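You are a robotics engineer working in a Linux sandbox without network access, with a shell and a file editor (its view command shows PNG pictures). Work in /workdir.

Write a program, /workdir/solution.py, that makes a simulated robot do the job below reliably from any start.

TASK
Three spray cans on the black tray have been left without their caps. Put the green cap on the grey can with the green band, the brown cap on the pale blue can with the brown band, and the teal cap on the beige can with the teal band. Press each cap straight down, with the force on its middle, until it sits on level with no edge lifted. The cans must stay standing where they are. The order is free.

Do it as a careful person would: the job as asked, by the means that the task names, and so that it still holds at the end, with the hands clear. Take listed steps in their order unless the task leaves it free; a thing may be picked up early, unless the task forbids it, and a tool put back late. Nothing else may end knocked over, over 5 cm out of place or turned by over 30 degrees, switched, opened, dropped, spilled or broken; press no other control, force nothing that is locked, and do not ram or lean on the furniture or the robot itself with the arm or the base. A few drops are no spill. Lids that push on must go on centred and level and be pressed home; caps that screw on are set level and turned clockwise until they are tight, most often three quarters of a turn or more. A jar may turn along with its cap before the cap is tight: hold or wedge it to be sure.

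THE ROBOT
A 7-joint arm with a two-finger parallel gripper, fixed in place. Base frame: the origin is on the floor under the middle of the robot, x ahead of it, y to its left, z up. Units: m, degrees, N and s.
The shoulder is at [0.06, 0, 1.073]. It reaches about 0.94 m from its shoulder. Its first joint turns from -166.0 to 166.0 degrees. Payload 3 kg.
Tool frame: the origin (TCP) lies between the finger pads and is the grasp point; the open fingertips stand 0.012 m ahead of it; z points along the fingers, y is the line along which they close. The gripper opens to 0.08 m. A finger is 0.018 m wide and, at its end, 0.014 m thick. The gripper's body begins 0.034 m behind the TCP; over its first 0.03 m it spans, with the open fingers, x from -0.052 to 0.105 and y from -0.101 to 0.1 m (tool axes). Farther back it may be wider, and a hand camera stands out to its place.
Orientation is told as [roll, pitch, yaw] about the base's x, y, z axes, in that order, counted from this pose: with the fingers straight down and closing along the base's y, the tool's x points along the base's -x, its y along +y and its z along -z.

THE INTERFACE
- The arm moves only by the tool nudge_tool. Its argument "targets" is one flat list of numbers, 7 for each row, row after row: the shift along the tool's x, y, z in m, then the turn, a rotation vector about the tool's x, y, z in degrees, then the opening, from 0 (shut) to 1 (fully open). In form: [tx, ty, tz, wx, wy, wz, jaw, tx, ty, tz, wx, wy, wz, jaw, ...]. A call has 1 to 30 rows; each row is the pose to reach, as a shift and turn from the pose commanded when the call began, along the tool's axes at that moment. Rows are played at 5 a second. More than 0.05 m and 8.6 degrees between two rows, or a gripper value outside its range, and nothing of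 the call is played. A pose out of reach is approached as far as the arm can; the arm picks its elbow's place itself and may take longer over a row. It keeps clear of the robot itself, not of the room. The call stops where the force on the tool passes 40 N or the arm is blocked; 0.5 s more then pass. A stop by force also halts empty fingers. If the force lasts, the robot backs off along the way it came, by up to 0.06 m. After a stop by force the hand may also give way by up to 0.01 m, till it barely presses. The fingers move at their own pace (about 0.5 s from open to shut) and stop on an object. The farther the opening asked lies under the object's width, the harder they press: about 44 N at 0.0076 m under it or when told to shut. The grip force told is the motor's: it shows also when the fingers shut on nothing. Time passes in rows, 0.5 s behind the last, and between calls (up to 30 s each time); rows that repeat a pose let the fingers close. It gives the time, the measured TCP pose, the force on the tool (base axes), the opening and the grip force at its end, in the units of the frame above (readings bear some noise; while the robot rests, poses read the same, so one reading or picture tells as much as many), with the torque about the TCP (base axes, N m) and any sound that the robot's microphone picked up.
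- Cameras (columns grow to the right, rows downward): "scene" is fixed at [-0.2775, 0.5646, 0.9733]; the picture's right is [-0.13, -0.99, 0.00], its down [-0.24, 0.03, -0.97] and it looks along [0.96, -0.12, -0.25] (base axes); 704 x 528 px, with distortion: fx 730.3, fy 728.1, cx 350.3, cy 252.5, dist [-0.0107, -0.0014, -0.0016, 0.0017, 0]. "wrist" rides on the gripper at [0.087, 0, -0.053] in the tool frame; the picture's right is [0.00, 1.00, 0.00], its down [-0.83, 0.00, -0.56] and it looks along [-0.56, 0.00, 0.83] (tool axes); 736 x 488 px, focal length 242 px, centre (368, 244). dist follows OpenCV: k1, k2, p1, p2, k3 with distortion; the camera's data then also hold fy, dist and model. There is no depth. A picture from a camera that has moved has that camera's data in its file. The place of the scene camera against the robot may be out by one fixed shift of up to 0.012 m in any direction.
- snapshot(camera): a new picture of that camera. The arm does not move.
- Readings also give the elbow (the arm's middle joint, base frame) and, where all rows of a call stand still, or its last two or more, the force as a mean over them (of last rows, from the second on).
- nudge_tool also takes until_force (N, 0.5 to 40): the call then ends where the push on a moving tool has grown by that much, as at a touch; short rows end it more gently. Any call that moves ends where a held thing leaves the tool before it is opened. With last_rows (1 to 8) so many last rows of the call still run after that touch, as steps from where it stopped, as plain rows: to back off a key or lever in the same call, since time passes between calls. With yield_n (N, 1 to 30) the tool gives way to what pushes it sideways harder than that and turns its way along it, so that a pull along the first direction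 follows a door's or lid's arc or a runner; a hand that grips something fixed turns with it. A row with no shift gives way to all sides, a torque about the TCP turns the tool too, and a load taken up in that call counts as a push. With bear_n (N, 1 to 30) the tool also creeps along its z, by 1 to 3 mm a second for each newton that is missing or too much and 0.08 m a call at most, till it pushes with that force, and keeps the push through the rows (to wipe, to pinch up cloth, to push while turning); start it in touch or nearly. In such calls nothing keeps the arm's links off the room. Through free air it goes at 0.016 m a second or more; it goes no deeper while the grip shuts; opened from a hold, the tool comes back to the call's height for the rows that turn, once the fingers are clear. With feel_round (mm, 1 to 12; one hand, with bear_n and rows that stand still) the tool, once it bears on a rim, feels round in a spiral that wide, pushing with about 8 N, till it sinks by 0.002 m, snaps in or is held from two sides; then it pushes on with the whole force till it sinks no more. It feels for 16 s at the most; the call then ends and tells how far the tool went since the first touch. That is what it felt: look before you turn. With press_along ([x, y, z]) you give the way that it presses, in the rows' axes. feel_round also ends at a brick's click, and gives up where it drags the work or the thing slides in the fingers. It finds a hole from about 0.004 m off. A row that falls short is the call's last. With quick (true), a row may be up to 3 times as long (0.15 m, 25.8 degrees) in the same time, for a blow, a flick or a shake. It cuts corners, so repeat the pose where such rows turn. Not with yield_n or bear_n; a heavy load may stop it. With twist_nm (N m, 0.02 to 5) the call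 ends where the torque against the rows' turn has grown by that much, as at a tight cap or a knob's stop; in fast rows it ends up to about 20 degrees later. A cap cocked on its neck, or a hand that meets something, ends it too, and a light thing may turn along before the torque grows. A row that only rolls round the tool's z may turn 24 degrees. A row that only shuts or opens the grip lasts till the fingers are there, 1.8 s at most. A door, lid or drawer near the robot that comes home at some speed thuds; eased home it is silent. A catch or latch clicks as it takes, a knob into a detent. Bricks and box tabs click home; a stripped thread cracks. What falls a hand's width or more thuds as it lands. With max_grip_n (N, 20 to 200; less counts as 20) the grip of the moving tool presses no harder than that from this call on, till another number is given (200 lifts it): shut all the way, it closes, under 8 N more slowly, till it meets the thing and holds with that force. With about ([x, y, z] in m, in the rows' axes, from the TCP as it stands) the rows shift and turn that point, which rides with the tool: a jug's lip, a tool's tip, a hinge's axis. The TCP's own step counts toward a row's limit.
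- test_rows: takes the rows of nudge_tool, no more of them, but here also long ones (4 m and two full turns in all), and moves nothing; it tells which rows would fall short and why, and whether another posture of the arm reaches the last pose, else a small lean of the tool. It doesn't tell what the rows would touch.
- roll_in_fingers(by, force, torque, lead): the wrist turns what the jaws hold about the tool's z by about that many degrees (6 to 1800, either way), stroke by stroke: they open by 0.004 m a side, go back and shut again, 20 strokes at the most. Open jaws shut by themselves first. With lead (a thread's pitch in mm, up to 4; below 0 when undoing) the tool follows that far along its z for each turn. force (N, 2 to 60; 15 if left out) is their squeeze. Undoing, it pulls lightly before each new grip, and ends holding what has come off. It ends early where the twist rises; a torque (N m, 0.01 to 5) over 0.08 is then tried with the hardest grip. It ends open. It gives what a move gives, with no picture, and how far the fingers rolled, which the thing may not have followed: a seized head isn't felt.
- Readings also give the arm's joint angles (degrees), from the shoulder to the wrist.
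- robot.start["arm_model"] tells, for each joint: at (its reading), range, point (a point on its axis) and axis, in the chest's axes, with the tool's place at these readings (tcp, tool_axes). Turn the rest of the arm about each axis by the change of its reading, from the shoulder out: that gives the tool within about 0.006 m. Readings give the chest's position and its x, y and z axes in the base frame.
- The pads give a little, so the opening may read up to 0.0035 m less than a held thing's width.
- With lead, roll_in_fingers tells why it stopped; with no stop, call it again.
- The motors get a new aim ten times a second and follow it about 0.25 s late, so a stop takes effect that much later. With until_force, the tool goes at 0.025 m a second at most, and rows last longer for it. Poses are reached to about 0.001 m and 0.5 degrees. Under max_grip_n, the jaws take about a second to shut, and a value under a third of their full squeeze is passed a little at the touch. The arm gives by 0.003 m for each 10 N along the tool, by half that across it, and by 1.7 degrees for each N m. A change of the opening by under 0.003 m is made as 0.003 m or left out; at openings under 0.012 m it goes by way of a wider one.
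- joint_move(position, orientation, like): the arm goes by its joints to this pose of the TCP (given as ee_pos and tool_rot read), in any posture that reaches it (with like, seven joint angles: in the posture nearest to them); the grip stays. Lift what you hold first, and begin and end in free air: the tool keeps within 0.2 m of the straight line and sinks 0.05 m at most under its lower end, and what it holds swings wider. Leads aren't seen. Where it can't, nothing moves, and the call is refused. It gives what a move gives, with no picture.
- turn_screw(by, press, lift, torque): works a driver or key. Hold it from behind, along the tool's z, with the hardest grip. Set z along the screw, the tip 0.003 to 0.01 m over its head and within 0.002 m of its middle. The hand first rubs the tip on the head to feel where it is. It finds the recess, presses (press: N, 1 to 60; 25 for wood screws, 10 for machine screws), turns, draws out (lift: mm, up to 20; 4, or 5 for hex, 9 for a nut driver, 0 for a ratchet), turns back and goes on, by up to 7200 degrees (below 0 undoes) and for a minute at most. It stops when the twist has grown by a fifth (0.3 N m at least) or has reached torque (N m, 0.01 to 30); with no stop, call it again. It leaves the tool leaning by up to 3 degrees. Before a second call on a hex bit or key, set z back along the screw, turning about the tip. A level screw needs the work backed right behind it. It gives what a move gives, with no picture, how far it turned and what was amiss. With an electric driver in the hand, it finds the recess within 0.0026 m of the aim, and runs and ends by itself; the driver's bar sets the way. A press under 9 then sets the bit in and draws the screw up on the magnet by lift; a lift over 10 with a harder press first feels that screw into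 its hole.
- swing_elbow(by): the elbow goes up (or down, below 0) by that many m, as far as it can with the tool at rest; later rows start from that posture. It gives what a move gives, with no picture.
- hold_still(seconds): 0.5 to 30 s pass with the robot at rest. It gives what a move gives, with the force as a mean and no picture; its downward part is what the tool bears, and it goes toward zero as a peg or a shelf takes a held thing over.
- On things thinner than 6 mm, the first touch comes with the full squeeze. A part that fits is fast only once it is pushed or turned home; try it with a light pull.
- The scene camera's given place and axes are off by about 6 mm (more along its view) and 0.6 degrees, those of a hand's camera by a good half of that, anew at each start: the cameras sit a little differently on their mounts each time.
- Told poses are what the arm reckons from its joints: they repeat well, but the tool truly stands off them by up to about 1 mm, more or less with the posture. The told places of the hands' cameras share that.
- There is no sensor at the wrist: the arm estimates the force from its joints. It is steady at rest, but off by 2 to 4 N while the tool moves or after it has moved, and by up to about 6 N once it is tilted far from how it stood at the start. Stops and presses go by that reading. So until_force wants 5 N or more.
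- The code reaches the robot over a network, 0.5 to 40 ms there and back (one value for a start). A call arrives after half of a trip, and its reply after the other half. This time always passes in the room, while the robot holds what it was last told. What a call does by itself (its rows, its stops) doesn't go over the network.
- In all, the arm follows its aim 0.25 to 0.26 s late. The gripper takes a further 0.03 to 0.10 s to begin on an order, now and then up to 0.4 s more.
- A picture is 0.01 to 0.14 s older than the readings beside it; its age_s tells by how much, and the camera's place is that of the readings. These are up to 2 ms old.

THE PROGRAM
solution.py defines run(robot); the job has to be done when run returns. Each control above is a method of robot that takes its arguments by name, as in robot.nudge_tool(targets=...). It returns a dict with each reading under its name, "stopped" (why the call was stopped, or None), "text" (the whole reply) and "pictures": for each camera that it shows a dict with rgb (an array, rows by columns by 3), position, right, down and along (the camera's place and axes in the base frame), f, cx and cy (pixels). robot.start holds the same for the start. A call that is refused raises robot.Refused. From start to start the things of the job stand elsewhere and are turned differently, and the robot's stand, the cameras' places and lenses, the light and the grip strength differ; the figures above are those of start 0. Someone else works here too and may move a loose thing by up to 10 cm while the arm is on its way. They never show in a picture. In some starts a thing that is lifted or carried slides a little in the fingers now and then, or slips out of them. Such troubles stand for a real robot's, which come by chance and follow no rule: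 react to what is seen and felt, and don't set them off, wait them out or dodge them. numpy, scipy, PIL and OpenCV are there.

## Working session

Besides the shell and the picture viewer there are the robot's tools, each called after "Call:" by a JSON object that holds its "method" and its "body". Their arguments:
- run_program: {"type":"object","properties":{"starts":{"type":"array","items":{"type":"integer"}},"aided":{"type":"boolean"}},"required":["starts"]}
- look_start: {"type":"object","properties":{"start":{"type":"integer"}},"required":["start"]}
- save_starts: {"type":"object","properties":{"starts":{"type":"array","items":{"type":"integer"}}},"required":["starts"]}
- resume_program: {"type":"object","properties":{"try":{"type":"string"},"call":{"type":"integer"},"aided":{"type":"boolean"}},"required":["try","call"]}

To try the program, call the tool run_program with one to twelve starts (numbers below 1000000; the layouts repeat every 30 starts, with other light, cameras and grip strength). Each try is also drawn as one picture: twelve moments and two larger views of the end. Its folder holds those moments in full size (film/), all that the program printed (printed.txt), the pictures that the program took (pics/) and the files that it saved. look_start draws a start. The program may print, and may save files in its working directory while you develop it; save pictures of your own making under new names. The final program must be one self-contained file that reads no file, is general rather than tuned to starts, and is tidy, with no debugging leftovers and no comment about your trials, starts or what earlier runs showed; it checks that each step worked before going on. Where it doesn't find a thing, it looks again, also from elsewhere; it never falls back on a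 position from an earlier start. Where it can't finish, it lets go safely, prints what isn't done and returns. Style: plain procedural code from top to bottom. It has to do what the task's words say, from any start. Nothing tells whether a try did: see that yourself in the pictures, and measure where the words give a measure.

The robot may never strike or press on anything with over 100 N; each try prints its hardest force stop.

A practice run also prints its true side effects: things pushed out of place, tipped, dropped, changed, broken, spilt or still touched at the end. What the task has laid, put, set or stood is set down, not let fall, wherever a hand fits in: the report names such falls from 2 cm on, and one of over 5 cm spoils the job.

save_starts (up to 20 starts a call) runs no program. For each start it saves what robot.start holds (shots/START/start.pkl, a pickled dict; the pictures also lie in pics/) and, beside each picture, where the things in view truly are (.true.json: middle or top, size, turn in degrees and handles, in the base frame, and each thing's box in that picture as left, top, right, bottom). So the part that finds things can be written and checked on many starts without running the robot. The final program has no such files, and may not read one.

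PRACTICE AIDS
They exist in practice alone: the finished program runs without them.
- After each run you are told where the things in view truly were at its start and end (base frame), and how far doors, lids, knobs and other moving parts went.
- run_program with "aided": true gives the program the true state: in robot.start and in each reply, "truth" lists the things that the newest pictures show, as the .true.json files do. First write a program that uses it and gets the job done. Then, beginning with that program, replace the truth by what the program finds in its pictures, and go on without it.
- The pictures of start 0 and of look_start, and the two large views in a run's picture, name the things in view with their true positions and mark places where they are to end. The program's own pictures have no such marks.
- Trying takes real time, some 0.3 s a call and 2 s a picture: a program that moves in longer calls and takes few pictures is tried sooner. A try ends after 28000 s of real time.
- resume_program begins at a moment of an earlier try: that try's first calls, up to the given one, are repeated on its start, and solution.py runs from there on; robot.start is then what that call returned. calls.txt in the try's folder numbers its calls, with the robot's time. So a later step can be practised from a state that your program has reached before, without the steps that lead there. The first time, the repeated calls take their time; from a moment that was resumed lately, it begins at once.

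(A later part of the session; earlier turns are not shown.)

```bash
cd /workdir; cat dev/m0.py dev/m1.py dev/m2.py
```

```text
"""Put three spray-can caps on their cans.

The wrist camera surveys the black tray, which gives the places of the caps and cans and a
map of all else that stands there. Each cap is then gripped in a pose that keeps the arm clear
(a cap that cannot be gripped where it stands is first drawn out with a fingertip), set on its
can, pressed home on its middle and checked.

Units are m, degrees and N. A pose is x, y, z, yaw, pitch, roll in the base frame, and the angle of the
last joint, which settles the arm's posture.
"""
import heapq
from types import SimpleNamespace

import cv2
import numpy as np
from scipy import ndimage, optimize
from scipy.spatial import ConvexHull, KDTree
from scipy.spatial.transform import Rotation

# Caps and cans, by the colour of the cap: their common radius, the cap's height and the
# height of the can's shoulder.
NAMES = ("green", "brown", "teal")
RADIUS = {"green": 0.026, "brown": 0.0275, "teal": 0.023}
CAP_HEIGHT = {"green": 0.052, "brown": 0.052, "teal": 0.045}
SHOULDER = {"green": 0.151, "brown": 0.141, "teal": 0.138}
BEVEL = 0.003
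REST = 0.003
FRICTION = 0.42
# Steps that enclose a can's dome and button: shares of its radius, and heights over its shoulder.
CAN_TOP = [(1, -0.001), (0.8, 0.006), (0.62, 0.012), (0.4, 0.035)]
CAN_COLOUR = {"green": "bluish", "brown": "bluish", "teal": "brown"}

# The tray: half its outer depth and width, and its rim.
TRAY_HALF = np.array([0.202, 0.198])
RIM_WIDTH, RIM_HEIGHT = 0.012, 0.052
TALLEST = 0.22
GRID, MAP_MARGIN = 0.003, 0.09

# The robot.
ARM_ROOT = np.array([0.06, 0.0, 1.073])
WRIST_REACH, ELBOW_SWING = 0.717, 35
FINGERS_DOWN = np.diag([-1.0, 1.0, -1.0])
LENS_PLACE = np.array([0.0866, 0.0, -0.0534])
LENS_AXES = np.array([[0.0, -0.8269, -0.5624], [1.0, 0.0, 0.0], [0.0, -0.5624, 0.8269]])
FULL_OPENING = 0.08

# The room between the arm and the things around it: the least, a fair and an ample one.
LEAST_ROOM, FAIR_ROOM, AMPLE_ROOM = 0.001, 0.005, 0.011
# The jaws' play around a cap, and the range of a grip: yaw from the bearing, pitch, roll, the forearm's
# slant, and the pads' offset and depth.
GRIP_PLAY = 0.01
GRIP_LOW, GRIP_HIGH = (-150, -45, -10, -0.35, -0.005, 0.006), (240, 45, 10, 0.35, 0.005, 0.019)
# The range of a touch: the same up to the slant, then the opening, whose sign tells which finger.
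TOUCH_LOW, TOUCH_HIGH = (-150, -45, -45, -0.35, -0.08), (240, 45, 45, 0.35, 0.08)

# Where the camera looks from: back and left from the tray's middle, yaw from its bearing, and pitch.
SEARCH_HEIGHT = 1.04
HIGH_VIEWS = [(-0.13, 0.06, -60, 20), (-0.06, -0.21, 70, 20), (0.06, -0.03, 180, 25)]
LOW_VIEWS = [(0.04, 0.04, 190, 20), (0.1, -0.07, 180, 20), (0.09, -0.18, 160, 25), (-0.01, -0.21, 100, 15),
             (-0.11, -0.16, 45, 10), (-0.2, -0.06, 0, 5), (-0.09, 0.07, -70, 15)]

UP = np.array([0.0, 0.0, 1.0])

arm = SimpleNamespace(robot=None, reading=None, opening=FULL_OPENING, snapped=False)
camera = SimpleNamespace(error=np.zeros(6), gain=None)
tray = SimpleNamespace(middle=None, yaw=None, floor=None)
scene = SimpleNamespace(caps={}, cans={}, loose=set(), done=set(), held=None, room=None)
random = np.random.default_rng(0)


class Trouble(Exception):
    """A step did not work out."""


# ---------------------------------------------------------------- geometry of the robot

def unit(vectors):
    return vectors / np.maximum(np.linalg.norm(vectors, axis=-1, keepdims=True), 1e-9)


def dot(first, second):
    return np.sum(first * second, axis=-1, keepdims=True)


def heading(degrees):
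    """The level unit vector(s) at this angle from the base's x."""
    angle = np.radians(degrees)
    return np.stack([np.cos(angle), np.sin(angle), 0 * angle], -1)


def bearing(points):
    """The direction in which points lie from the arm's root."""
    return np.degrees(np.arctan2(points[..., 1], points[..., 0] - ARM_ROOT[0]))


def nearest_angle(angle, to):
    """The angle, give or take whole turns, that is nearest to another."""
    return to + (angle - to + 180) % 360 - 180


def tool_axes(angles):
    return Rotation.from_euler("ZYX", angles, degrees=True).as_matrix() @ FINGERS_DOWN


def frame_of(axis):
    """The least turn that brings the upright onto an axis, as a matrix."""
    return Rotation.align_vectors([axis], [UP])[0].as_matrix()


def box(x, y, z):
    return [(a, b, c) for a in np.ravel(x) for b in np.ravel(y) for c in np.ravel(z)]


def ring(radius, z=0.0, count=20):
    return radius * heading(np.arange(count) * 360 / count) + z * UP


def wheel(radius, y):
    return ring(radius, y)[:, [0, 2, 1]]


def skin(pieces, step):
    """Points about a step apart on the surfaces of convex pieces, each given by its corners."""
    points = []
    for corners in map(np.vstack, pieces):
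        points.append(corners)
        for a, b, c in corners[ConvexHull(corners).simplices]:
            n = int(1.5 * np.linalg.norm([a - b, b - c, c - a], axis=1).max() / step) + 1
            i, j = np.nonzero(np.add.outer(range(n + 1), range(n + 1)) <= n)
            points.append(a + np.outer(i / n, b - a) + np.outer(j / n, c - a))
    points = np.vstack(points)
    return points[np.unique(np.round(points / step), axis=0, return_index=True)[1]]


# The left finger, from its pad's middle, and the hand, from the TCP, in the tool's axes.
FINGER_PIECES = [
    [box((-0.009, 0.009), (0, 0.014), (0.012, -0.006))],
    [box((-0.009, 0.009), (0.005, 0.015), -0.006),
     box((-0.0105, 0.0105), (0.008, 0.0264), (-0.027, -0.034))]]
FINGER = skin(FINGER_PIECES, 0.006)
HAND = skin([
    [box((-0.018, 0.018), (-0.094, 0.094), -0.034), box((-0.016, 0.016), (-0.101, 0.1), -0.044),
     box((-0.032, 0.032), (-0.03, 0.03), -0.09), box((-0.024, 0.024), (-0.104, 0.1), -0.09),
     box((-0.022, 0.022), (-0.095, 0.095), -0.102)],
    [box((-0.052, -0.03), (-0.02, 0.02), (-0.04, -0.08))],
    [box(x, (-0.014, 0.014), z)
     for x, z in ((0.07, -0.058), (0.092, -0.043), (0.106, -0.063), (0.084, -0.078))],
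    [box(0.02, (-0.005, 0.005), (-0.086, -0.097)), box(0.08, (-0.005, 0.005), (-0.06, -0.071))],
    [ring(0.044, -0.1), ring(0.044, -0.155), box((-0.03, 0.03), (-0.092, -0.05), (-0.102, -0.125))],
    [box((-0.012, 0.012), (0.04, 0.101), (-0.1, -0.127))]], 0.009)
# The wrist and the forearm's end, from the wrist's middle; y is the sixth joint's axis.
WRIST = skin([[wheel(0.05, 0.044), wheel(0.05, -0.04), wheel(0.04, -0.056),
               ring(0.044, 0.051) + (0.088, 0, 0), ring(0.044, -0.06) + (0.088, 0, 0)]], 0.014)
FOREARM = skin([[wheel(0.052, 0.045), wheel(0.053, 0.1), wheel(0.04, 0.128)],
                [wheel(0.05, 0.06), wheel(0.04, 0.12), box(-0.14, (0.06, 0.11), (-0.03, 0.03))]], 0.014)


def make_poses(places, axes, slant=0.0):
    """Poses for the tool's places and axes, whose last joint suits a forearm that slants so much to the side."""
    line = unit(places - 0.207 * axes[:, :, 2] - ARM_ROOT)
    side = unit(np.cross(UP, line))
    x, y, _ = np.einsum("ni,nij->jn", line - 0.5 * np.cross(line, side) + slant * side, axes)
    last = nearest_angle(np.degrees(np.arctan2(y, -x)), -45)
    yaw, pitch, roll = np.degrees([np.arctan2(-axes[:, 1, 0], -axes[:, 0, 0]), np.arcsin(axes[:, 2, 0].clip(-1, 1)),
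                                   np.arctan2(axes[:, 2, 1], -axes[:, 2, 2])])
    return np.c_[places, nearest_angle(yaw, bearing(places) - last), pitch, roll, last]


def posture(poses):
    """How the arm stands in poses; swing is the elbow's turn from upright, 180 where it cannot stand so."""
    axes, last = tool_axes(poses[:, 3:6]), np.radians(poses[:, 6:])
    along = axes[:, :, 2]
    outward = np.sin(last) * axes[:, :, 1] - np.cos(last) * axes[:, :, 0]
    hinge = np.cross(outward, along)
    wrist = poses[:, :3] - 0.207 * along - 0.088 * outward

    stretch = np.linalg.norm(wrist - ARM_ROOT, axis=1, keepdims=True)
    line = (wrist - ARM_ROOT) / stretch
    side = unit(np.cross(UP, line))
    over = np.cross(line, side)
    upper, lower = (np.arccos(np.clip((near ** 2 + stretch ** 2 - far ** 2) / (2 * near * stretch), -1, 1)) + kink
                    for near, far, kink in ((0.3266, 0.3928, 0.2554), (0.3928, 0.3266, 0.2116)))
    sine = dot(line, hinge) / np.tan(lower) / np.hypot(dot(over, hinge), dot(side, hinge))
    swing = np.arcsin(np.clip(sine, -1, 1)) - np.arctan2(dot(over, hinge), dot(side, hinge))
    bulge = np.cos(swing) * over + np.sin(swing) * side
    return SimpleNamespace(
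        axes=axes, outward=outward, hinge=hinge, wrist=wrist, stretch=stretch[:, 0],
        upper_arm=line * np.cos(upper) + bulge * np.sin(upper), elbow_axis=np.cross(bulge, line),
        forearm=line * np.cos(lower) - bulge * np.sin(lower),
        swing=np.where(abs(sine) < 0.9, abs(np.degrees(swing)), 180)[:, 0])


def joint_axes(links):
    return np.stack([UP + 0 * links.hinge, unit(np.cross(UP, links.upper_arm)), links.upper_arm,
                     links.elbow_axis, links.forearm, links.hinge, links.axes[:, :, 2]], 1)


def joint_angles(pose):
    axes = joint_axes(posture(pose[None]))[0]
    before, after = np.vstack([(0, 1, 0), axes[:5]]), axes[1:]
    return np.r_[np.degrees(np.arctan2(dot(np.cross(before, after), axes[:6]), dot(before, after)))[:, 0], pose[6]]


def shifted(poses, ways, parts=1):
    """The poses after straight shifts, which the arm makes with the least motion of its joints."""
    for _ in range(parts):
        links = posture(poses)
        axes, root = joint_axes(links), ARM_ROOT + 0 * links.wrist
        elbow = root + 0.316 * links.upper_arm + 0.0825 * np.cross(links.elbow_axis, links.upper_arm)
        points = np.stack([root, root, root, elbow, links.wrist, links.wrist, poses[:, :3]], 1)
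        rates = np.dstack([np.cross(axes, poses[:, None, :3] - points), axes])
        last = np.linalg.solve(rates.transpose(0, 2, 1) @ rates + 1e-6 * np.eye(6), rates[:, 6, :, None])[:, :3, 0]
        poses = poses + np.c_[ways + 0 * last, 0 * last, np.degrees(dot(last, ways))] / parts
    return poses


def within_reach(place, angles):
    """The pose at a place, drawn in towards the robot as far as the arm needs."""
    poses = make_poses(place[None], tool_axes(angles)[None])
    while posture(poses).stretch > WRIST_REACH:
        poses[0, :3] += 0.002 * unit((ARM_ROOT - place) * (1, 1, 0.1))
    return poses[0]


# ---------------------------------------------------------------- moving

def pose_now():
    """The measured pose, its yaw counted as the last joint turns."""
    place, last = np.array(arm.reading["ee_pos"], float), arm.reading["joint angles"][6]
    roll, pitch, yaw = arm.reading["tool_rot"]
    return np.r_[place, nearest_angle(yaw, bearing(place) - last), pitch, roll, last]


def play(rows, **options):
    """Play rows of shifts and turns; returns why they were stopped, or None."""
    jaw = arm.opening / FULL_OPENING
    targets = [float(value) for row in rows for value in (*row, jaw)]
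    arm.reading = arm.robot.nudge_tool(targets=targets, **options)
    arm.snapped |= "snap" in arm.reading["text"].partition("heard:")[2].partition("\n")[0]
    return arm.reading["stopped"]


def move(goal, step=0.035, **options):
    """Go straight to a pose, from a pose in free air; returns why it was stopped, or None."""
    start, goal = pose_now()[:6], goal[:6]
    count = int(max(np.linalg.norm((goal - start)[:3]) / step, abs(goal - start)[3:].sum() / 7.5)) + 1
    poses = np.linspace(start, goal, count + 1)[1:]
    for pose in poses[:-1]:
        pose[:3] = within_reach(pose[:3], pose[3:])[:3]
    for first in range(0, count, 30):
        start = pose_now()
        back = tool_axes(start[3:6]).T
        rows = [[*back @ (pose[:3] - start[:3]),
                 *Rotation.from_matrix(back @ tool_axes(pose[3:])).as_rotvec(degrees=True)]
                for pose in poses[first:first + 30]]
        stopped = play(rows, **options)
        if stopped:
            return stopped


def shift(way, step=0.02, **options):
    """Shift the tool's aim along the base's axes; returns why it was stopped, or None."""
    way = tool_axes(pose_now()[3:6]).T @ way
    count = min(int(np.linalg.norm(way) / step) + 1, 30)
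    return play([[*way * (row + 1) / count, 0, 0, 0] for row in range(count)], **options)


def set_jaws(opening, **options):
    arm.opening = min(opening, FULL_OPENING)
    return play(np.zeros((3, 6)), **options)


# ---------------------------------------------------------------- pictures

def lens_pose(view, error=None):
    """Place and axes of the camera for a view, corrected for how it sits on its mount."""
    error = camera.error if error is None else error
    axes = view.axes @ LENS_AXES @ Rotation.from_rotvec(error[3:]).as_matrix()
    return view.place + view.axes @ (LENS_PLACE + error[:3]), axes


def project(view, points, error=None):
    """Column and row at which points show in a view."""
    place, axes = lens_pose(view, error)
    local = (points - place) @ axes
    return view.centre + view.focal * local[..., :2] / np.maximum(local[..., 2:], 1e-3)


def paint(mask, view, points, margin=0):
    """Mark the convex outline of points in a mask, with a margin in pixels."""
    outline = cv2.convexHull(np.clip(project(view, points), -5000, 5000).round().astype(np.int32))
    cv2.fillConvexPoly(mask, outline, 1)
    if margin:
        cv2.polylines(mask, [outline], True, 1, 2 * margin)


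def read(layer, pixels):
    """A layer's values at pixels of any array shape; zero outside of the picture."""
    flat = np.float32(pixels).reshape(-1, 2)
    padded = np.resize(flat, (len(flat) // 1024 + 1, 1024, 2))
    values = cv2.remap(layer, padded, None, cv2.INTER_LINEAR)
    return values.reshape(-1, *layer.shape[2:])[:len(flat)].reshape(pixels.shape[:-1] + layer.shape[2:])


def soft(value, low, high):
    """A ramp from 0 at low to 1 at high."""
    return np.clip((value - low) / (high - low), 0, 1)


def make_view(picture, opening):
    """A picture with the tool's pose, the part that the hand leaves open, and its colour layers."""
    axes = np.array([picture["right"], picture["down"], picture["along"]], float).T @ LENS_AXES.T
    axes = Rotation.from_matrix(axes).as_matrix()
    view = SimpleNamespace(axes=axes, place=picture["position"] - axes @ LENS_PLACE,
                           focal=picture["f"], centre=np.array([picture["cx"], picture["cy"]]))
    rgb = np.float32(picture["rgb"])
    if camera.gain is None:
        white = np.median(rgb[-30:].reshape(-1, 3), axis=0)
        camera.gain = np.float32(white[1] / white)
    view.rgb = cv2.GaussianBlur(rgb * camera.gain, (0, 0), 0.7)

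    hidden = np.zeros(rgb.shape[:2], np.uint8)
    hidden[-75:] = 1
    for piece in FINGER_PIECES:
        for side in (1, -1):
            corners = (np.vstack(piece) + (0, opening / 2, 0)) * (1, side, 1)
            paint(hidden, view, view.place + corners @ axes.T, margin=16)
    view.open = np.float32(1 - hidden)
    red, green, blue = cv2.split(view.rgb)
    view.value = view.rgb.max(2)
    view.lit = soft(view.value, 30, 50)
    scale = view.value + 10
    view.green = soft((green - np.maximum(red, blue)) / scale, 0.2, 0.35)
    view.teal = soft((np.minimum(green, blue) - red) / scale, 0.16, 0.28)
    view.brown = (soft(np.minimum(red - blue, 2.5 * (red - green)) / scale, 0.13, 0.22)
                  * soft((red - green) / scale, 0.35, 0.27))
    view.bluish = view.lit * soft((blue - red) / scale, -0.02, 0.05) * soft((green - blue) / scale, 0.06, 0.0)
    return view


def look():
    picture = arm.robot.snapshot(camera="wrist")["pictures"]["wrist"]
    return make_view(picture, arm.reading["gripper_width"])


def vote(views, layers, points, prior=0.0):
    """The mean product of layers over the views that see the points; prior where none does."""
    total, weight = 0.5 * prior, 0.5
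    for view in views:
        pixels = project(view, points)
        seen = read(view.open, pixels)
        total = total + seen * np.prod([read(getattr(view, layer), pixels) for layer in layers], 0)
        weight = weight + seen
    return total / weight


# ---------------------------------------------------------------- finding the tray

def tray_axes(yaw=None):
    """Rows: towards the tray's back, to its left, and up."""
    yaw = tray.yaw if yaw is None else yaw
    return np.array([heading(yaw), heading(yaw + 90), UP])


def find_tray(views):
    """Match the tray's dark outline to the views; returns how well it matches, from 0 to 1."""
    step = 0.01
    x, y = np.mgrid[-0.3:1.2:step, -1.1:1.2:step]
    patch = np.stack(np.mgrid[-33:34, -33:34], -1) * step
    best = 0
    for floor in np.arange(0.45, 0.72, 0.015):
        points = np.stack([x, y, np.full_like(x, floor + RIM_HEIGHT)], -1)
        dark = 1 - vote(views, ["lit"], points, prior=0.6)
        for yaw in np.arange(0.0, 90.0, 3.0):
            beyond = (abs(patch @ tray_axes(yaw)[:2, :2].T) - TRAY_HALF).max(-1)
            inner, outer = (beyond < 0) & (beyond > -0.03), (beyond > 0) & (beyond < 0.03)
            match = cv2.filter2D(dark, -1, inner / inner.sum() - outer / outer.sum())
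            peak = np.unravel_index(match.argmax(), match.shape)
            if match[peak] > best:
                best, tray.floor = match[peak], floor
                tray.middle = np.array([x[peak], y[peak], 0])
                tray.yaw = yaw + 90 * np.round((bearing(tray.middle) - yaw) / 90)
    return best
```

```bash
cd /workdir; cat dev/m3.py dev/m4.py
```

```text
# ---------------------------------------------------------------- finding caps and cans

def tray_grid(margin=0.0):
    """Level points over the tray and a margin, in rows towards its back and columns to its left."""
    back, left = (np.arange(-half, half, GRID) for half in TRAY_HALF + margin)
    return tray.middle + np.stack(np.meshgrid(back, left, indexing="ij"), -1) @ tray_axes()[:2]


def round_mean(values, outer, inner=-1.0):
    """For each cell of a grid, the mean over a disc or ring about it."""
    distance = np.hypot(*np.mgrid[-15:16, -15:16]) * GRID
    kernel = (distance > inner) & (distance <= outer)
    return cv2.filter2D(values, -1, kernel / kernel.sum())


def best_place(score, radius):
    """The best place for a round thing inside the rim, and its score."""
    grid = tray_grid()
    inside = (abs((grid - tray.middle) @ tray_axes()[:2].T) < TRAY_HALF - radius).all(-1)
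    peak = np.unravel_index(np.argmax(score * inside), score.shape)
    return grid[peak], score[peak]


def disc_score(views, layers, radius, height):
    """For each place, how much of a disc at a height shows the layers, and how much less around it."""
    shown = vote(views, layers, tray_grid() + (tray.floor + height) * UP, prior=0.5)
    inner = round_mean(shown, radius - 0.003)
    return inner, np.maximum(inner - round_mean(shown, radius + 0.01, radius + 0.003), 0)


def cap_score(views, name):
    """How much each place looks like a lit disc of the cap's colour with free air above."""
    above, _ = disc_score(views, ["lit"], 0.013, CAP_HEIGHT[name] + 0.07)
    return disc_score(views, [name, "lit"], RADIUS[name], CAP_HEIGHT[name])[1] * soft(above, 0.88, 0.7)


def can_score(views, name):
    """How much each place looks like the can: its band, its body and its top, bare or capped."""
    radius, foot = RADIUS[name], tray_grid() + tray.floor * UP
    band, body, weight = 0.0, 0.0, 1.0
    for view in views:
        towards = unit(lens_pose(view)[0] - foot)
        front = foot + radius * unit(towards * (1, 1, 0))
        pixels = project(view, front + 0.022 * UP)
        seen = read(view.open, pixels) * soft(towards[..., 2], 0.98, 0.93)
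        band = band + seen * read(getattr(view, name), pixels)
        for height in (0.06, 0.08, 0.1):
            colour = read(getattr(view, CAN_COLOUR[name]), project(view, front + height * UP))
            body = body + seen * colour / 3
        weight = weight + seen
    top, outline = disc_score(views, ["lit"], radius, SHOULDER[name])
    _, cap = disc_score(views, [name, "lit"], radius, SHOULDER[name] + CAP_HEIGHT[name])
    return round_mean(np.sqrt(band * body) / weight, 0.01) * np.maximum(
        soft(top, 0.6, 0.95) * soft(outline, 0.0, 0.4), soft(cap, 0.1, 0.5))


# ---------------------------------------------------------------- measuring by edges

def find_edges(view, points, outward, window):
    """Search along each way outward from points for a step from lit to dark.

    Returns which points have one, its pixels, and the ways as seen in the picture.
    """
    pixels = project(view, points)
    along = unit(project(view, points + 0.001 * np.cross(outward[:, 1], outward[:, 0])) - pixels)
    normals = along[:, ::-1] * (1, -1)
    normals *= np.sign(np.sum(normals * (project(view, points + 0.001 * outward[:, 0]) - pixels), 1))[:, None]
    steps = np.arange(-window - 2, window + 2.1, 0.5)
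    lines = pixels[:, None] + steps[:, None] * normals[:, None]
    profile = read(view.value, lines)
    fall = profile[:, :-4] - profile[:, 4:]
    rows, peak = np.arange(len(points)), fall[:, 2:-2].argmax(1) + 2
    before, at, after = (fall[rows, peak + k] for k in (-1, 0, 1))
    offset = steps[peak + 2] + 0.25 * (after - before) / np.maximum(2 * at - before - after, 1e-3)
    good = ((at > 12) & (at >= np.maximum(before, after)) & (profile[rows, peak + 6] < 45)
            & (read(view.open, lines).min(1) > 0.99))
    return good, pixels + offset[:, None] * normals, normals


def cap_outline(view, name, foot):
    """Points on the edge of a standing cap's top, each with its way outward and its surface's other axis."""
    outward = ring(1.0, count=40)
    points = RADIUS[name] * outward + (CAP_HEIGHT[name] - BEVEL) * UP
    return points, np.stack([outward, 0 * outward + UP], 1)


def can_outline(view, name, foot):
    """The same for the sides of a can and the far edge of its shoulder, or of its cap's top."""
    radius, towards = RADIUS[name], (lens_pose(view)[0] - foot) * (1, 1, 0)
    outward = ring(1.0, count=40)
    outward = outward[outward @ towards < radius]
    top = SHOULDER[name] + (name in scene.done | scene.loose) * CAP_HEIGHT[name]
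    points, ways = radius * outward + top * UP, np.stack([outward, 0 * outward + UP], 1)
    if np.linalg.norm(towards) > 3 * radius:
        spread = np.degrees(np.arccos(radius / np.linalg.norm(towards)))
        sides = heading(np.degrees(np.arctan2(towards[1], towards[0])) + np.repeat([spread, -spread], 12))
        heights = np.tile(np.linspace(0.06, SHOULDER[name] - 0.005, 12), 2)
        points = np.vstack([points, radius * sides + heights[:, None] * UP])
        ways = np.vstack([ways, np.stack([sides, np.cross(sides, UP)], 1)])
    return points, ways


def rim_outline(view, name, foot):
    """The same for those outer edges of the tray's rim that the camera sees from within."""
    points, ways = [np.zeros((0, 3))], [np.zeros((0, 2, 3))]
    for axis in (0, 1):
        for outward in (tray_axes()[axis], -tray_axes()[axis]):
            if (lens_pose(view)[0] - foot) @ outward < TRAY_HALF[axis]:
                line = np.outer(np.linspace(-0.18, 0.18, 20), tray_axes()[1 - axis])
                points.append(line + TRAY_HALF[axis] * outward + RIM_HEIGHT * UP)
                ways.append(np.tile([-outward, UP], (20, 1, 1)))
    return np.vstack(points), np.vstack(ways)


def fit_outlines(views, things, calibrate=False, windows=(4, 2, 2)):
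    """Shift things, given as (outline, name, place), till their outlines lie on the views' edges.

    With calibrate, the camera's error and the tray's height and turn are fitted along with them.
    Returns, for each thing, the share of its outline that has an edge.
    """
    count = len(things)
    for window in windows:
        found, shown = [], np.zeros(count)
        for view in views:
            for index, (outline, name, place) in enumerate(things):
                foot = place + tray.floor * UP
                offsets, ways = outline(view, name, foot)
                good, pixels, normals = find_edges(view, foot + offsets, ways, window)
                shown[index] += np.sum(read(view.open, project(view, foot + offsets)) > 0.99)
                found += [(index, foot + offsets[k] - view.place, view.axes, (pixels[k] - view.centre) / view.focal,
                           normals[k] * view.focal, np.cross(UP, offsets[k]) * (outline is rim_outline))
                          for k in np.flatnonzero(good)]
        if not found:
            return shown * 0
        which, rays, axes, seen, normals, turning = map(np.array, zip(*found))

        def misses(values):
            shifts, swell = values[:3 * count].reshape(count, 3)[which, :2], values[2:3 * count:3]
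            floor, turn, *error = values[3 * count:] if calibrate else np.zeros(8)
            error = camera.error + error
            moved = rays + np.c_[shifts, np.full(len(rays), floor)] + turn * turning
            local = np.einsum("ni,nij->nj", moved, axes) - LENS_PLACE - error[:3]
            local = local @ LENS_AXES @ Rotation.from_rotvec(error[3:]).as_matrix()
            pixels = np.sum((local[:, :2] / local[:, 2:] - seen) * normals, 1) + 1000 * swell[which]
            return np.r_[pixels, 1000 * swell, 20 * values, error * np.repeat([150, 75], 3)]

        start = np.zeros(3 * count + 8 * calibrate)
        values = optimize.least_squares(misses, start, loss="cauchy", f_scale=window / 4, x_scale=0.001).x
        for index, (_, _, place) in enumerate(things):
            place[:2] += values[3 * index:3 * index + 2]
        if calibrate:
            tray.floor += values[-8]
            tray.yaw += np.degrees(values[-7])
            camera.error = camera.error + values[-6:]
    return np.bincount(which, abs(misses(values)[:len(which)]) < 1, count) / np.maximum(shown, 20)


# ---------------------------------------------------------------- mapping the other things

def disc_of(radius):
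    cells = int(radius / GRID)
    return np.hypot(*np.mgrid[-cells:cells + 1, -cells:cells + 1]) * GRID <= radius + 1e-6


def bare_masks(view, level):
    """Where a view shows the bare tray, and where it shows it plain for some way around."""
    on_tray = np.zeros(view.value.shape, np.uint8)
    corners = box(*np.outer(TRAY_HALF, (-1, 1)), (tray.floor, tray.floor + RIM_HEIGHT))
    paint(on_tray, view, tray.middle + corners @ tray_axes())
    smooth = cv2.GaussianBlur(view.rgb, (0, 0), 1.1)
    value = smooth.max(2)
    bare = (view.value < 2.4 * level) & (np.ptp(smooth, axis=2) < 0.3 * (value + 10))
    bare = cv2.morphologyEx(np.uint8(bare), cv2.MORPH_OPEN, np.ones((5, 5), np.uint8))
    ridges = cv2.morphologyEx(value, cv2.MORPH_TOPHAT, np.ones((13, 13), np.uint8))
    plain = np.uint8((value < 2.2 * level) & (ridges < 0.55 * level))
    plain = cv2.erode(plain, cv2.getStructuringElement(cv2.MORPH_ELLIPSE, (13, 13)))
    return bare * on_tray * view.open, plain * on_tray * view.open


def map_heights(views):
    """Heights over the tray's floor of all but the caps and cans.

    Space through which a view shows the bare tray is free; what is left, and has a footing, is a thing.
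    """
    grid = tray_grid(MAP_MARGIN)
    local = (grid - tray.middle) @ tray_axes()[:2].T
    beyond = (abs(local) - TRAY_HALF).max(-1)
    inside = beyond < -RIM_WIDTH - 0.006
    floor = np.float32(grid[inside] + tray.floor * UP)
    values = [np.where(read(view.open, project(view, floor)) > 0.99, read(view.value, project(view, floor)), 255)
              for view in views]
    level = np.percentile(np.percentile(values, 30, axis=0), 50)

    layers = np.arange(0.03, TALLEST, 0.006)
    solid = np.repeat(inside[..., None], len(layers), 2)
    busy = inside.copy()
    for view in views:
        bare, plain = bare_masks(view, level)
        solid[inside] &= read(bare, project(view, floor[:, None] + layers[:, None] * UP)) < 0.9
        busy[inside] &= read(plain, project(view, floor + 0.115 * UP)) < 0.9

    known = [(place, RADIUS[name]) for name, place in scene.cans.items()]
    known += [(cap.middle * (1, 1, 0), RADIUS[name] + 0.012 * np.hypot(*cap.axis[:2])) for name, cap in scene.caps.items()]
    apart = np.min([np.linalg.norm(grid - place, axis=-1) - radius for place, radius in known], 0)
    footing = ndimage.binary_opening(solid[..., :10].any(2) & (apart > 0.005), disc_of(0.007))
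    heights = np.zeros(inside.shape)
    for index, layer in enumerate(layers):
        if index % 5 == 4:
            footing = ndimage.binary_dilation(footing, disc_of(0.0045)) & (apart > 0.003)
        borne = ndimage.maximum_filter(heights, 3) > layer - 0.037
        heights[footing & borne & solid[..., index]] = layer + 0.006

    # Mirrors and thin dark things show only as a busy patch; they count as tall.
    busy = ndimage.binary_closing(busy, disc_of(0.009))
    busy &= (apart > 0.015) & ~ndimage.binary_dilation(heights > 0.1, disc_of(0.015))
    heights[ndimage.binary_dilation(ndimage.binary_opening(busy, disc_of(0.013)), disc_of(0.009))] = TALLEST

    # Nothing is measured outside: the arm keeps above the rim, more so at the sides, and off the back.
    heights = np.maximum(heights, (RIM_HEIGHT + 0.002) * (beyond > -RIM_WIDTH))
    heights[(abs(local[..., 1]) > TRAY_HALF[1] + 0.05) & (local[..., 0] > 0.07)] = RIM_HEIGHT + 0.045
    heights[local[..., 0] > TRAY_HALF[0] + 0.005] = 1.0
    return heights


def room_around(heights):
    """For each cell of the space over the map, its distance from things; below zero inside them."""
    free = (np.arange(0.5, 85) * GRID) > heights[..., None]
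    outside, inside = ndimage.distance_transform_edt(free), ndimage.distance_transform_edt(~free)
    return np.float32(np.where(free, outside - 0.5, 0.5 - inside) * GRID)


def room_with(caps, capped):
    """The distances with these loose caps and the cans, some of them capped."""
    cylinders = [(cap.middle, cap.axis, RADIUS[name], CAP_HEIGHT[name] / 2) for name, cap in caps.items()]
    for name, place in scene.cans.items():
        steps = [(1, REST + CAP_HEIGHT[name])] if name in capped else CAN_TOP
        cylinders += [(place + tray.floor * UP, UP, share * RADIUS[name], SHOULDER[name] + height)
                      for share, height in steps]
    room, grid = scene.room.copy(), tray_grid(MAP_MARGIN)
    levels = np.outer(tray.floor + np.arange(0.5, room.shape[2]) * GRID, UP)
    for middle, axis, radius, half in cylinders:
        near = np.linalg.norm((grid - middle)[..., :2], axis=-1) < radius + 0.03
        offsets = grid[near, None] + levels - middle
        aside = np.linalg.norm(np.cross(offsets, axis), axis=-1) - radius
        over = abs(offsets @ axis) - half
        distance = np.hypot(np.maximum(aside, 0), np.maximum(over, 0)) + np.minimum(np.maximum(aside, over), 0)
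        room[near] = np.minimum(room[near], distance)
    return room


def map_cells(points):
    """Points in the map's cells, as fractions."""
    corner = np.r_[-TRAY_HALF - MAP_MARGIN - GRID / 2, 0]
    return ((points - tray.middle - tray.floor * UP) @ tray_axes().T - corner) / GRID


def in_cells(values, cells):
    return values.ravel()[np.ravel_multi_index(tuple(np.int32(cells[:values.ndim])), values.shape, mode="clip")]


def at_points(values, points):
    """The values of a level or spatial map at points."""
    return in_cells(values, np.moveaxis(map_cells(points), -1, 0))
```

```bash
cd /workdir; cat dev/m5.py dev/m6.py
```

```text
# ---------------------------------------------------------------- planning

def search(score, low, high, count=3000):
    """The best score in a box and its values. The best of many random trials climb on, each with
    steps that are spread like its last good ones.

    score takes rows of values, and a stride by which it may thin out its work.
    """
    low, span = np.array(low, float), np.subtract(high, low)
    values = random.random((count, len(low)))
    values = values[np.argsort(-score(low + values * span, 4))[:20]]
    spread = np.tile(0.05 ** 2 * np.eye(len(low)), (len(values), 1, 1))
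    for _ in range(24):
        steps = random.normal(size=(len(values), 32, len(low))) @ np.linalg.cholesky(spread).transpose(0, 2, 1)
        steps[:, 0] = 0
        trials = np.clip(values[:, None] + steps, 0, 1)
        scores = score(low + trials.reshape(-1, len(low)) * span, 1).reshape(len(values), -1)
        good = np.take_along_axis(trials, np.argsort(-scores)[:, :8, None], 1) - values[:, None]
        spread = 0.55 * spread + 0.45 * good.transpose(0, 2, 1) @ good / 8
        kept = np.argsort(-scores.max(1))[:max(4, len(values) - 1)]
        values, spread = (values + good[:, 0])[kept], spread[kept]
    return scores.max(), low + values[0] * span


def clearance(room, poses, openings, stride=1, limits=True):
    """The least distance of the arm from things in each pose; with limits, poses near them count as tight."""
    links = posture(poses)
    places, axes, along = poses[:, :3], links.axes, links.axes[:, :, 2]
    bend = dot(np.cross(links.forearm, along), links.hinge)[:, 0]
    least = FAIR_ROOM + np.min([3 * (WRIST_REACH - links.stretch), 0.001 * (ELBOW_SWING - links.swing),
                                0.001 * (156 - abs(poses[:, 6] + 45)), 0.05 * (bend + 0.3),
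                                0.1 * (-along[:, 2] - 0.55)], 0)
    least = np.where(limits, least, 1)
    spread = axes[:, :, 1] * np.reshape(openings, (-1, 1)) / 2
    wrist_axes = np.stack([links.outward, links.hinge, along], -1)
    forearm_axes = np.stack([links.forearm, links.hinge, np.cross(links.forearm, links.hinge)], -1)
    for points, origins, turns, slack in (
            (FINGER, places + spread, axes, 0.003), (FINGER * (1, -1, 1), places - spread, axes, 0.003),
            (HAND, places, axes, 0), (WRIST, links.wrist, wrist_axes, -0.002),
            (FOREARM, links.wrist, forearm_axes, -0.004)):
        some = np.flatnonzero(least > -0.02)
        turns = np.float32(tray_axes() @ turns[some] / GRID)
        cells = turns @ np.float32(points[::stride].T) + np.float32(map_cells(origins[some]))[..., None]
        rooms = in_cells(room, cells.swapaxes(0, 1))
        if stride == 1:
            pose, point = np.nonzero(rooms < np.minimum(rooms.min(1, keepdims=True) + GRID, 0.02))
            rooms[pose, point] = ndimage.map_coordinates(room, cells[pose, :, point].T - 0.5, order=1, mode="nearest")
        least[some] = np.minimum(least[some], np.minimum(rooms, GRID * cells[:, 2]).min(1) + slack)
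    return np.maximum(least, -0.02)


def grip_poses(name, middles, frame, values):
    """Poses that grip caps with these middles and this frame, for rows of values in the range of a grip."""
    angles = values[:, :3] + np.outer(bearing(middles), (1, 0, 0))
    axes = frame @ tool_axes(angles)
    depth = values[:, 5] + RADIUS[name] * abs(np.sin(np.radians(values[:, 2])))
    pads = heading(angles[:, 0]) * values[:, 4:5] + np.outer(CAP_HEIGHT[name] / 2 - depth, UP)
    return make_poses(middles + pads @ frame.T - 0.003 * axes[:, :, 2], axes, values[:, 3:4])


def grip_score(room, name, middles, frame, values, stride):
    """Room comes first; straight, centred and deep grips are better."""
    least = clearance(room, grip_poses(name, middles, frame, values), 2 * RADIUS[name] + GRIP_PLAY, stride)
    return np.minimum(least, AMPLE_ROOM) - abs(values) @ (0, 4e-5, 2e-4, 0.002, 0.2, -0.2)


def plan_grip(room, name, middle, axis=UP):
    """The best grip on a cap. One that is upturned is taken at a slant if possible, so as to turn it over."""
    frame, opening = frame_of(axis if axis[2] > -0.5 else UP), 2 * RADIUS[name] + GRIP_PLAY
    low, high = np.array([GRIP_LOW, GRIP_HIGH])
    ranges = [(-45, 45)] if axis[2] > 0.5 else [(-70, 70), (-90, 90)] if axis[2] > -0.5 else [(30, 45), (-45, -20), (-45, 45)]
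    for low[1], high[1] in ranges:
        _, values = search(lambda values, stride: grip_score(room, name, middle, frame, values, stride), low, high, 15000)
        poses = grip_poses(name, middle, frame, values[None])
        least = clearance(room, poses, opening)[0]
        if least > FAIR_ROOM:
            break
    return SimpleNamespace(name=name, middle=middle, axis=axis, pose=poses[0], opening=opening, way=None, room=least)


def plan_put_down(room, held):
    """A pose that puts the held cap on a free part of the tray, as near to upright as there is room for."""
    corners, opening = cap_corners(held.name, held.middle, held.axis), 2 * RADIUS[held.name] + GRIP_PLAY
    spot = np.vstack([ring(0.04), ring(0.015, count=4)])

    def resting(values):
        axes = tool_axes(values[:, :3] + (bearing(tray.middle), 0, 0))
        heights = tray.floor - (axes[:, 2] @ corners.T).min(1)
        return make_poses(tray.middle + np.c_[values[:, 4:], heights] @ tray_axes(), axes, values[:, 3:4]), axes

    def score(values, stride):
        poses, axes = resting(values)
        space = at_points(room, (poses[:, :3] + axes @ held.middle)[:, None] + spot).min(1)
        tilt = np.arccos(np.clip(axes[:, 2] @ held.axis, -1, 1))
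        return -risk(clearance(room, poses, opening, stride)) - 0.3 * risk(space) - 4 * tilt

    _, values = search(score, (-150, -50, 0, -0.35, -0.15, -0.15), (240, 50, 0, 0.35, 0.15, 0.15), 60000)
    poses, _ = resting(values[None])
    if clearance(room, poses, opening)[0] < LEAST_ROOM:
        raise Trouble(f"there is no room to put the {held.name} cap down")
    return poses[0]


def touch_poses(points, values):
    """Poses in which one fingertip rests on points, for rows of values in the range of a touch."""
    axes = tool_axes(values[:, :3] + np.outer(bearing(points), (1, 0, 0)))
    tips = np.c_[-np.tanh(30 * axes[:, 2, :2]) * (0.008, 0.006), np.full(len(axes), 0.012)]
    tips[:, 1] += values[:, 4] / 2 + 0.007 * np.sign(values[:, 4])
    return make_poses(points - np.einsum("nij,nj->ni", axes, tips), axes, values[:, 3:4])


def touch_clearance(room, name, poses, values, stride=1):
    """The clearance of such touches on a cap's top, which the other finger must not meet."""
    openings, lowest = abs(values[:, 4]), poses[:, 5] * np.sign(values[:, 4]) < -6
    return np.where(lowest | (openings > 2 * RADIUS[name] + 0.016), clearance(room, poses, openings, stride), -0.02)


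def best_everywhere(score, places, low, high):
    """The best score at each of many places, which hand their best values on to their neighbours."""
    low, span, rows = np.array(low, float), np.subtract(high, low), np.arange(len(places))
    near = np.argsort(np.linalg.norm(places[:, None] - places, axis=-1))[:, :13]
    values, best = random.random((len(places), len(low))), np.full(len(places), -1.0)
    for turn, spread in enumerate(np.geomspace(0.12, 0.005, 200)):
        first, second = values[near[rows, random.integers(near.shape[1], size=(2, len(rows)))]]
        trials = first + spread * random.normal(size=first.shape) + (turn % 2) * (values - second)
        trials = random.random(trials.shape) if turn < 60 and turn % 3 < 2 else trials.clip(0, 1)
        scores = score(places, low + trials * span)
        values[scores > best], best = trials[scores > best], np.maximum(best, scores)
    return best


def risk(room):
    """What it costs, counted in steps, to work with so little room."""
    return 2 * (np.maximum(AMPLE_ROOM - room, 0) / (AMPLE_ROOM - FAIR_ROOM)) ** 2


def sliding_distance(toll, place):
    """For each cell of the map, how far a cap has to slide to a place, with the cells' tolls."""
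    distance = np.full(toll.shape, 9.0)
    distance[tuple(map_cells(place).astype(int)[:2])] = 0
    steps = -GRID * np.hypot(*np.mgrid[-2:3, -2:3])
    for _ in range(45):
        distance = np.minimum(distance, ndimage.grey_erosion(distance, structure=steps) + toll)
    return distance


def plan_stroke(room, name, middle, gap, distance):
    """The stroke of a fingertip on a cap's top that best lessens a distance, and does not tip the cap."""
    radius, least_gap = RADIUS[name], min(at_points(gap, middle), 0.003) - 0.0011
    lean = FRICTION * CAP_HEIGHT[name]

    def strokes(values):
        ways = heading(values[:, 5])
        aside = values[:, 7:8] * ways + values[:, 8:] * np.cross(UP, ways)
        return touch_poses(middle + aside + CAP_HEIGHT[name] / 2 * UP, values), ways * values[:, 6:7]

    def rooms(values, stride):
        poses, ways = strokes(values)
        least, parts = touch_clearance(room, name, poses, values, stride), 4 if stride == 1 else 1
        for _ in range(parts):
            poses = shifted(poses, ways / parts)
            least = np.minimum(least, touch_clearance(room, name, poses, values, stride))
        return least

    def score(values, stride):
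        ways = heading(values[:, 5]) * values[:, 6:7]
        gain = np.minimum(at_points(distance, middle) - at_points(distance, middle + ways), 1.5 * values[:, 6])
        gaps = at_points(gap, middle + ways[:, None] * np.linspace(0.1, 1, 10)[:, None]).min(1)
        off_middle = np.maximum(np.hypot(values[:, 7], values[:, 8]) + 0.003, np.hypot(values[:, 7] + lean, values[:, 8]))
        fits = (gain > 0.005) & (gaps >= least_gap) & (off_middle < radius - 0.004)
        scores = 0.2 * (gain - off_middle) - abs(values[:, 1:4]) @ (1e-5, 1e-5, 0.002)
        if fits.any():
            scores[fits] -= 0.004 * risk(rooms(values[fits], stride))
        return np.where(fits, scores, -9)

    best, values = search(score, (*TOUCH_LOW, -90, 0.008, -0.018, -0.018), (*TOUCH_HIGH, 360, 0.09, 0.002, 0.018), 150000)
    poses, ways = strokes(values[None])
    return SimpleNamespace(name=name, middle=middle, axis=UP, pose=poses[0], opening=abs(values[4]), way=ways[0],
                           room=rooms(values[None], 1)[0] if best > -9 else -1)


def plan_slide(room, name, middle):
    """Strokes that slide a cap to where it can be gripped; none if there is no such way."""
    gap = (ndimage.distance_transform_edt(room[:, :, 8] > 0) - 0.5) * GRID - RADIUS[name]
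    lattice = middle + 0.012 * np.mgrid[-13:14, -13:14].reshape(2, -1).T @ tray_axes()[:2]
    places = lattice[(at_points(gap, lattice) > -0.004) & (np.linalg.norm(lattice - middle, axis=1) < 0.16)]
    if not len(places):
        return []
    top = CAP_HEIGHT[name] / 2 * UP
    touch = best_everywhere(
        lambda places, values: touch_clearance(room, name, touch_poses(places + top, values), values, 2),
        places, TOUCH_LOW, TOUCH_HIGH)
    grip = best_everywhere(lambda places, values: grip_score(room, name, places, np.eye(3), values, 2),
                           places, GRIP_LOW, GRIP_HIGH)
    touch = touch[KDTree(places).query(tray_grid(MAP_MARGIN) + middle * UP)[1]]
    toll = np.where((gap > -0.004) & (touch > -0.012), GRID * soft(gap, 0.005, -0.001) + 0.002 * np.minimum(risk(touch), 6), 9)
    costs = 15 * at_points(sliding_distance(toll, middle), places) + risk(grip - 0.003)
    costs[(at_points(gap, places) < 0.003) | (np.linalg.norm(places - middle, axis=1) < 0.006)] = 99
    if costs.min() > 20:
        return []
    goal, strokes = places[costs.argmin()], []
    distance = sliding_distance(toll, goal)
    while np.linalg.norm(goal - middle) > 0.007 and len(strokes) < 8:
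        stroke = plan_stroke(room, name, middle, gap, distance)
        if stroke.room < LEAST_ROOM:
            break
        strokes.append(stroke)
        middle = middle + stroke.way
        if plan_grip(room, name, middle).room > AMPLE_ROOM - 0.002:
            break
    return strokes


def stands(name, cap):
    """Whether a cap stands upright on the tray's floor."""
    return cap.axis[2] > 0.99 and cap.middle[2] < tray.floor + CAP_HEIGHT[name] / 2 + 0.005


def plan_steps():
    """Grips and strokes, in order, that get the most caps on their cans with the most room."""
    queue, best = [(0.0, 0.0, [], dict(scene.caps))], (0, 0.0, [])
    for _ in range(25):
        if not queue:
            break
        queue.sort(key=lambda entry: entry[0])
        _, cost, steps, caps = queue.pop(0)
        best = max(best, (len(scene.caps) - len(caps), -cost, steps), key=lambda entry: entry[:2])
        if not caps:
            break
        capped = scene.done | scene.loose | set(scene.caps) - set(caps)
        options = []
        for name, cap in caps.items():
            others = {other: caps[other] for other in caps if other != name}
            room = room_with(others, capped)
            grip = plan_grip(room, name, cap.middle, cap.axis)
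            if grip.room >= LEAST_ROOM:
                options.append(([grip], others))
            if risk(grip.room) > 1.5 and stands(name, cap):
                strokes = plan_slide(room, name, cap.middle)
                if strokes:
                    slid = SimpleNamespace(middle=strokes[-1].middle + strokes[-1].way, axis=UP)
                    options.append((strokes, {**others, name: slid}))
        stuck = len(caps) - len({added[0].name for added, _ in options})
        for added, after in options:
            total = cost + sum(1 + risk(step.room) for step in added)
            ahead = 5 * (len(after) + stuck) - 3 * len({step.name for step in steps + added} & set(after))
            queue.append((total + ahead, total, steps + added, after))
    return best[2]


# ---------------------------------------------------------------- a close look at a cap

def cap_match(view, name, middles, axes, width):
    """How well caps with these middles and axes fit a view, from 0 to 1; width is that of an edge in pixels."""
    radius, half, colour = RADIUS[name], CAP_HEIGHT[name] / 2, getattr(view, name)
    middles, axes = middles[:, None], axes[:, None]
    towards = lens_pose(view)[0] - middles
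    front = towards - dot(towards, axes) * axes
    spread = np.arccos(np.minimum(radius / np.linalg.norm(front, axis=-1, keepdims=True), 1))

    def around(angles):
        return np.cos(angles) * unit(front) + np.sin(angles) * np.cross(axes, unit(front))

    def facing(offsets, normals):
        return dot(unit(towards - offsets), normals)[..., 0]

    def step(first, second):
        return np.linalg.norm(read(view.rgb, first) - read(view.rgb, second), axis=-1)

    # There have to be edges at the two sides, and at the three circles where a face of theirs is seen.
    outward = around(np.linspace(0, 2 * np.pi, 28, endpoint=False)[:, None])
    slope, edges = unit(outward + axes), []
    for size, height, faces, inner in ((radius, -half, (-axes, outward), 0.6), (radius, half - BEVEL, (outward, slope), 0.3),
                                       (radius - BEVEL, half, (slope, axes), 1.0)):
        offsets = size * outward + height * axes
        seen = sum(soft(facing(offsets, face), -0.03, 0.03) for face in faces)
        edges.append((offsets, np.cross(axes, outward), 1 - abs(seen - 1), inner * soft(seen, 1, 2)))
    for side in (1, -1):
        offsets = radius * around(side * spread) + np.linspace(-0.85, 0.65, 7)[:, None] * half * axes
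        edges.append((offsets, axes + 0 * offsets, np.ones(offsets.shape[:2]), np.zeros(offsets.shape[:2])))
    offsets, tangents, outline, inner = (np.hstack(part) for part in zip(*edges))
    pixels = project(view, middles + offsets)
    across = unit(project(view, middles + offsets + 0.001 * tangents) - pixels)[..., ::-1] * (1, -1)
    across *= np.sign(dot(across, pixels - project(view, middles)))
    inside, outside = pixels - width * across, pixels + width * across
    sharp = step(inside, outside)
    sharp /= sharp + 8 + 2 * width + outline * step(inside - across, inside - 4 * across)
    leak = np.average(read(colour, outside + 3 * across) * (1 - sharp), 1, outline)

    # The wall and the near end have to be plain and of the cap's colour; the end may also mirror a lamp.
    wall = around(spread * np.tile(np.linspace(-0.8, 0.8, 6), 2)[:, None])
    end = np.sign(dot(towards, axes)) * axes + 0 * outward[:, ::2]
    margin = 0.0008 + 0.0005 * width
    offsets = np.hstack([radius * wall + np.repeat([margin - half, half - BEVEL - margin], 6)[:, None] * axes,
                         (radius - BEVEL - margin) * outward[:, ::2] + half * end])
    cores = np.hstack([radius * wall, 0.4 * radius * outward[:, ::2] + half * end])
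    pixels, weights = project(view, middles + offsets), soft(facing(offsets, np.hstack([wall, end])), 0.2, 0.6) + 1e-3
    plain = (0.2 + 0.8 * read(colour, pixels)) / (1 + step(pixels, project(view, middles + cores)) / 25)
    values = read(view.value, pixels) + 1
    glare = soft(values[:, 12:] / values[:, :12].mean(1, keepdims=True), 1.2, 1.8)
    plain[:, 12:] = np.maximum(plain[:, 12:], 0.6 * glare)
    return np.average(sharp, 1, outline + inner) * np.average(plain, 1, weights) * (1 - leak)


def fit_cap(views, name, middle, axis, frame, shifts, turns):
    """The middle and axis of a cap that is within these shifts and turns, along the frame's axes, of a guess.

    Returns them with how well they fit. It takes clear evidence to depart from the guessed axis.
    """
    bounds = np.r_[shifts, turns]
    free = np.diag(bounds)[bounds > 0]

    def poses(values):
        values = values @ free
        return middle + values[:, :3] @ frame.T, Rotation.from_rotvec(values[:, 3:] @ frame.T, degrees=True).apply(axis)

    def score(values, stride):
        widths = (4,) if stride > 1 else (3, 1)
        matches = [cap_match(view, name, *poses(values), width) for view in views for width in widths]
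        shift_by, turn_by = (np.linalg.norm(part, axis=1) for part in np.hsplit(values @ free, 2))
        return np.mean(matches, 0) - 0.02 * np.tanh(shift_by / 0.004) - 0.05 * np.tanh(turn_by / 4)

    quality, values = search(score, -np.ones(len(free)), np.ones(len(free)))
    middles, axes = poses(values[None])
    return middles[0], axes[0], quality


def find_lie(views, name, place):
    """How the cap at a place rests on the tray: upright, upturned or on its side."""
    middle = place + (tray.floor + CAP_HEIGHT[name] / 2) * UP
    shown = [np.mean(read(view.open * getattr(view, name), project(view, middle + ring(0.8 * RADIUS[name]))))
             / np.linalg.norm(lens_pose(view)[0] - middle) ** 0.3 for view in views]
    views = [views[index] for index in np.argsort(shown)[-4:]]
    fits = [fit_cap(views, name, middle, axis, np.eye(3), (0.008, 0.008, 0), (0, 0, 0)) for axis in (UP, -UP)]
    middle = place + (tray.floor + RADIUS[name]) * UP
    fits.append(fit_cap(views, name, middle, heading(0), np.eye(3), (0.008, 0.008, 0), (0, 0, 180)))
    middle, axis, _ = max(fits, key=lambda fit: fit[2] + 0.01 * fit[1][2])
    return SimpleNamespace(middle=middle, axis=axis)


def cap_corners(name, middle, axis):
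    """Points round both ends of a cap."""
    return middle + np.vstack([ring(RADIUS[name], end * CAP_HEIGHT[name] / 2) for end in (1, -1)]) @ frame_of(axis).T


def hide_held_cap(view):
    """The view without the part that the cap in the hand covers."""
    if scene.held:
        hidden = np.zeros(view.open.shape, np.uint8)
        corners = cap_corners(scene.held.name, scene.held.middle, scene.held.axis)
        paint(hidden, view, view.place + corners @ view.axes.T, margin=8)
        view.open = view.open * (1 - hidden)
    return view
```

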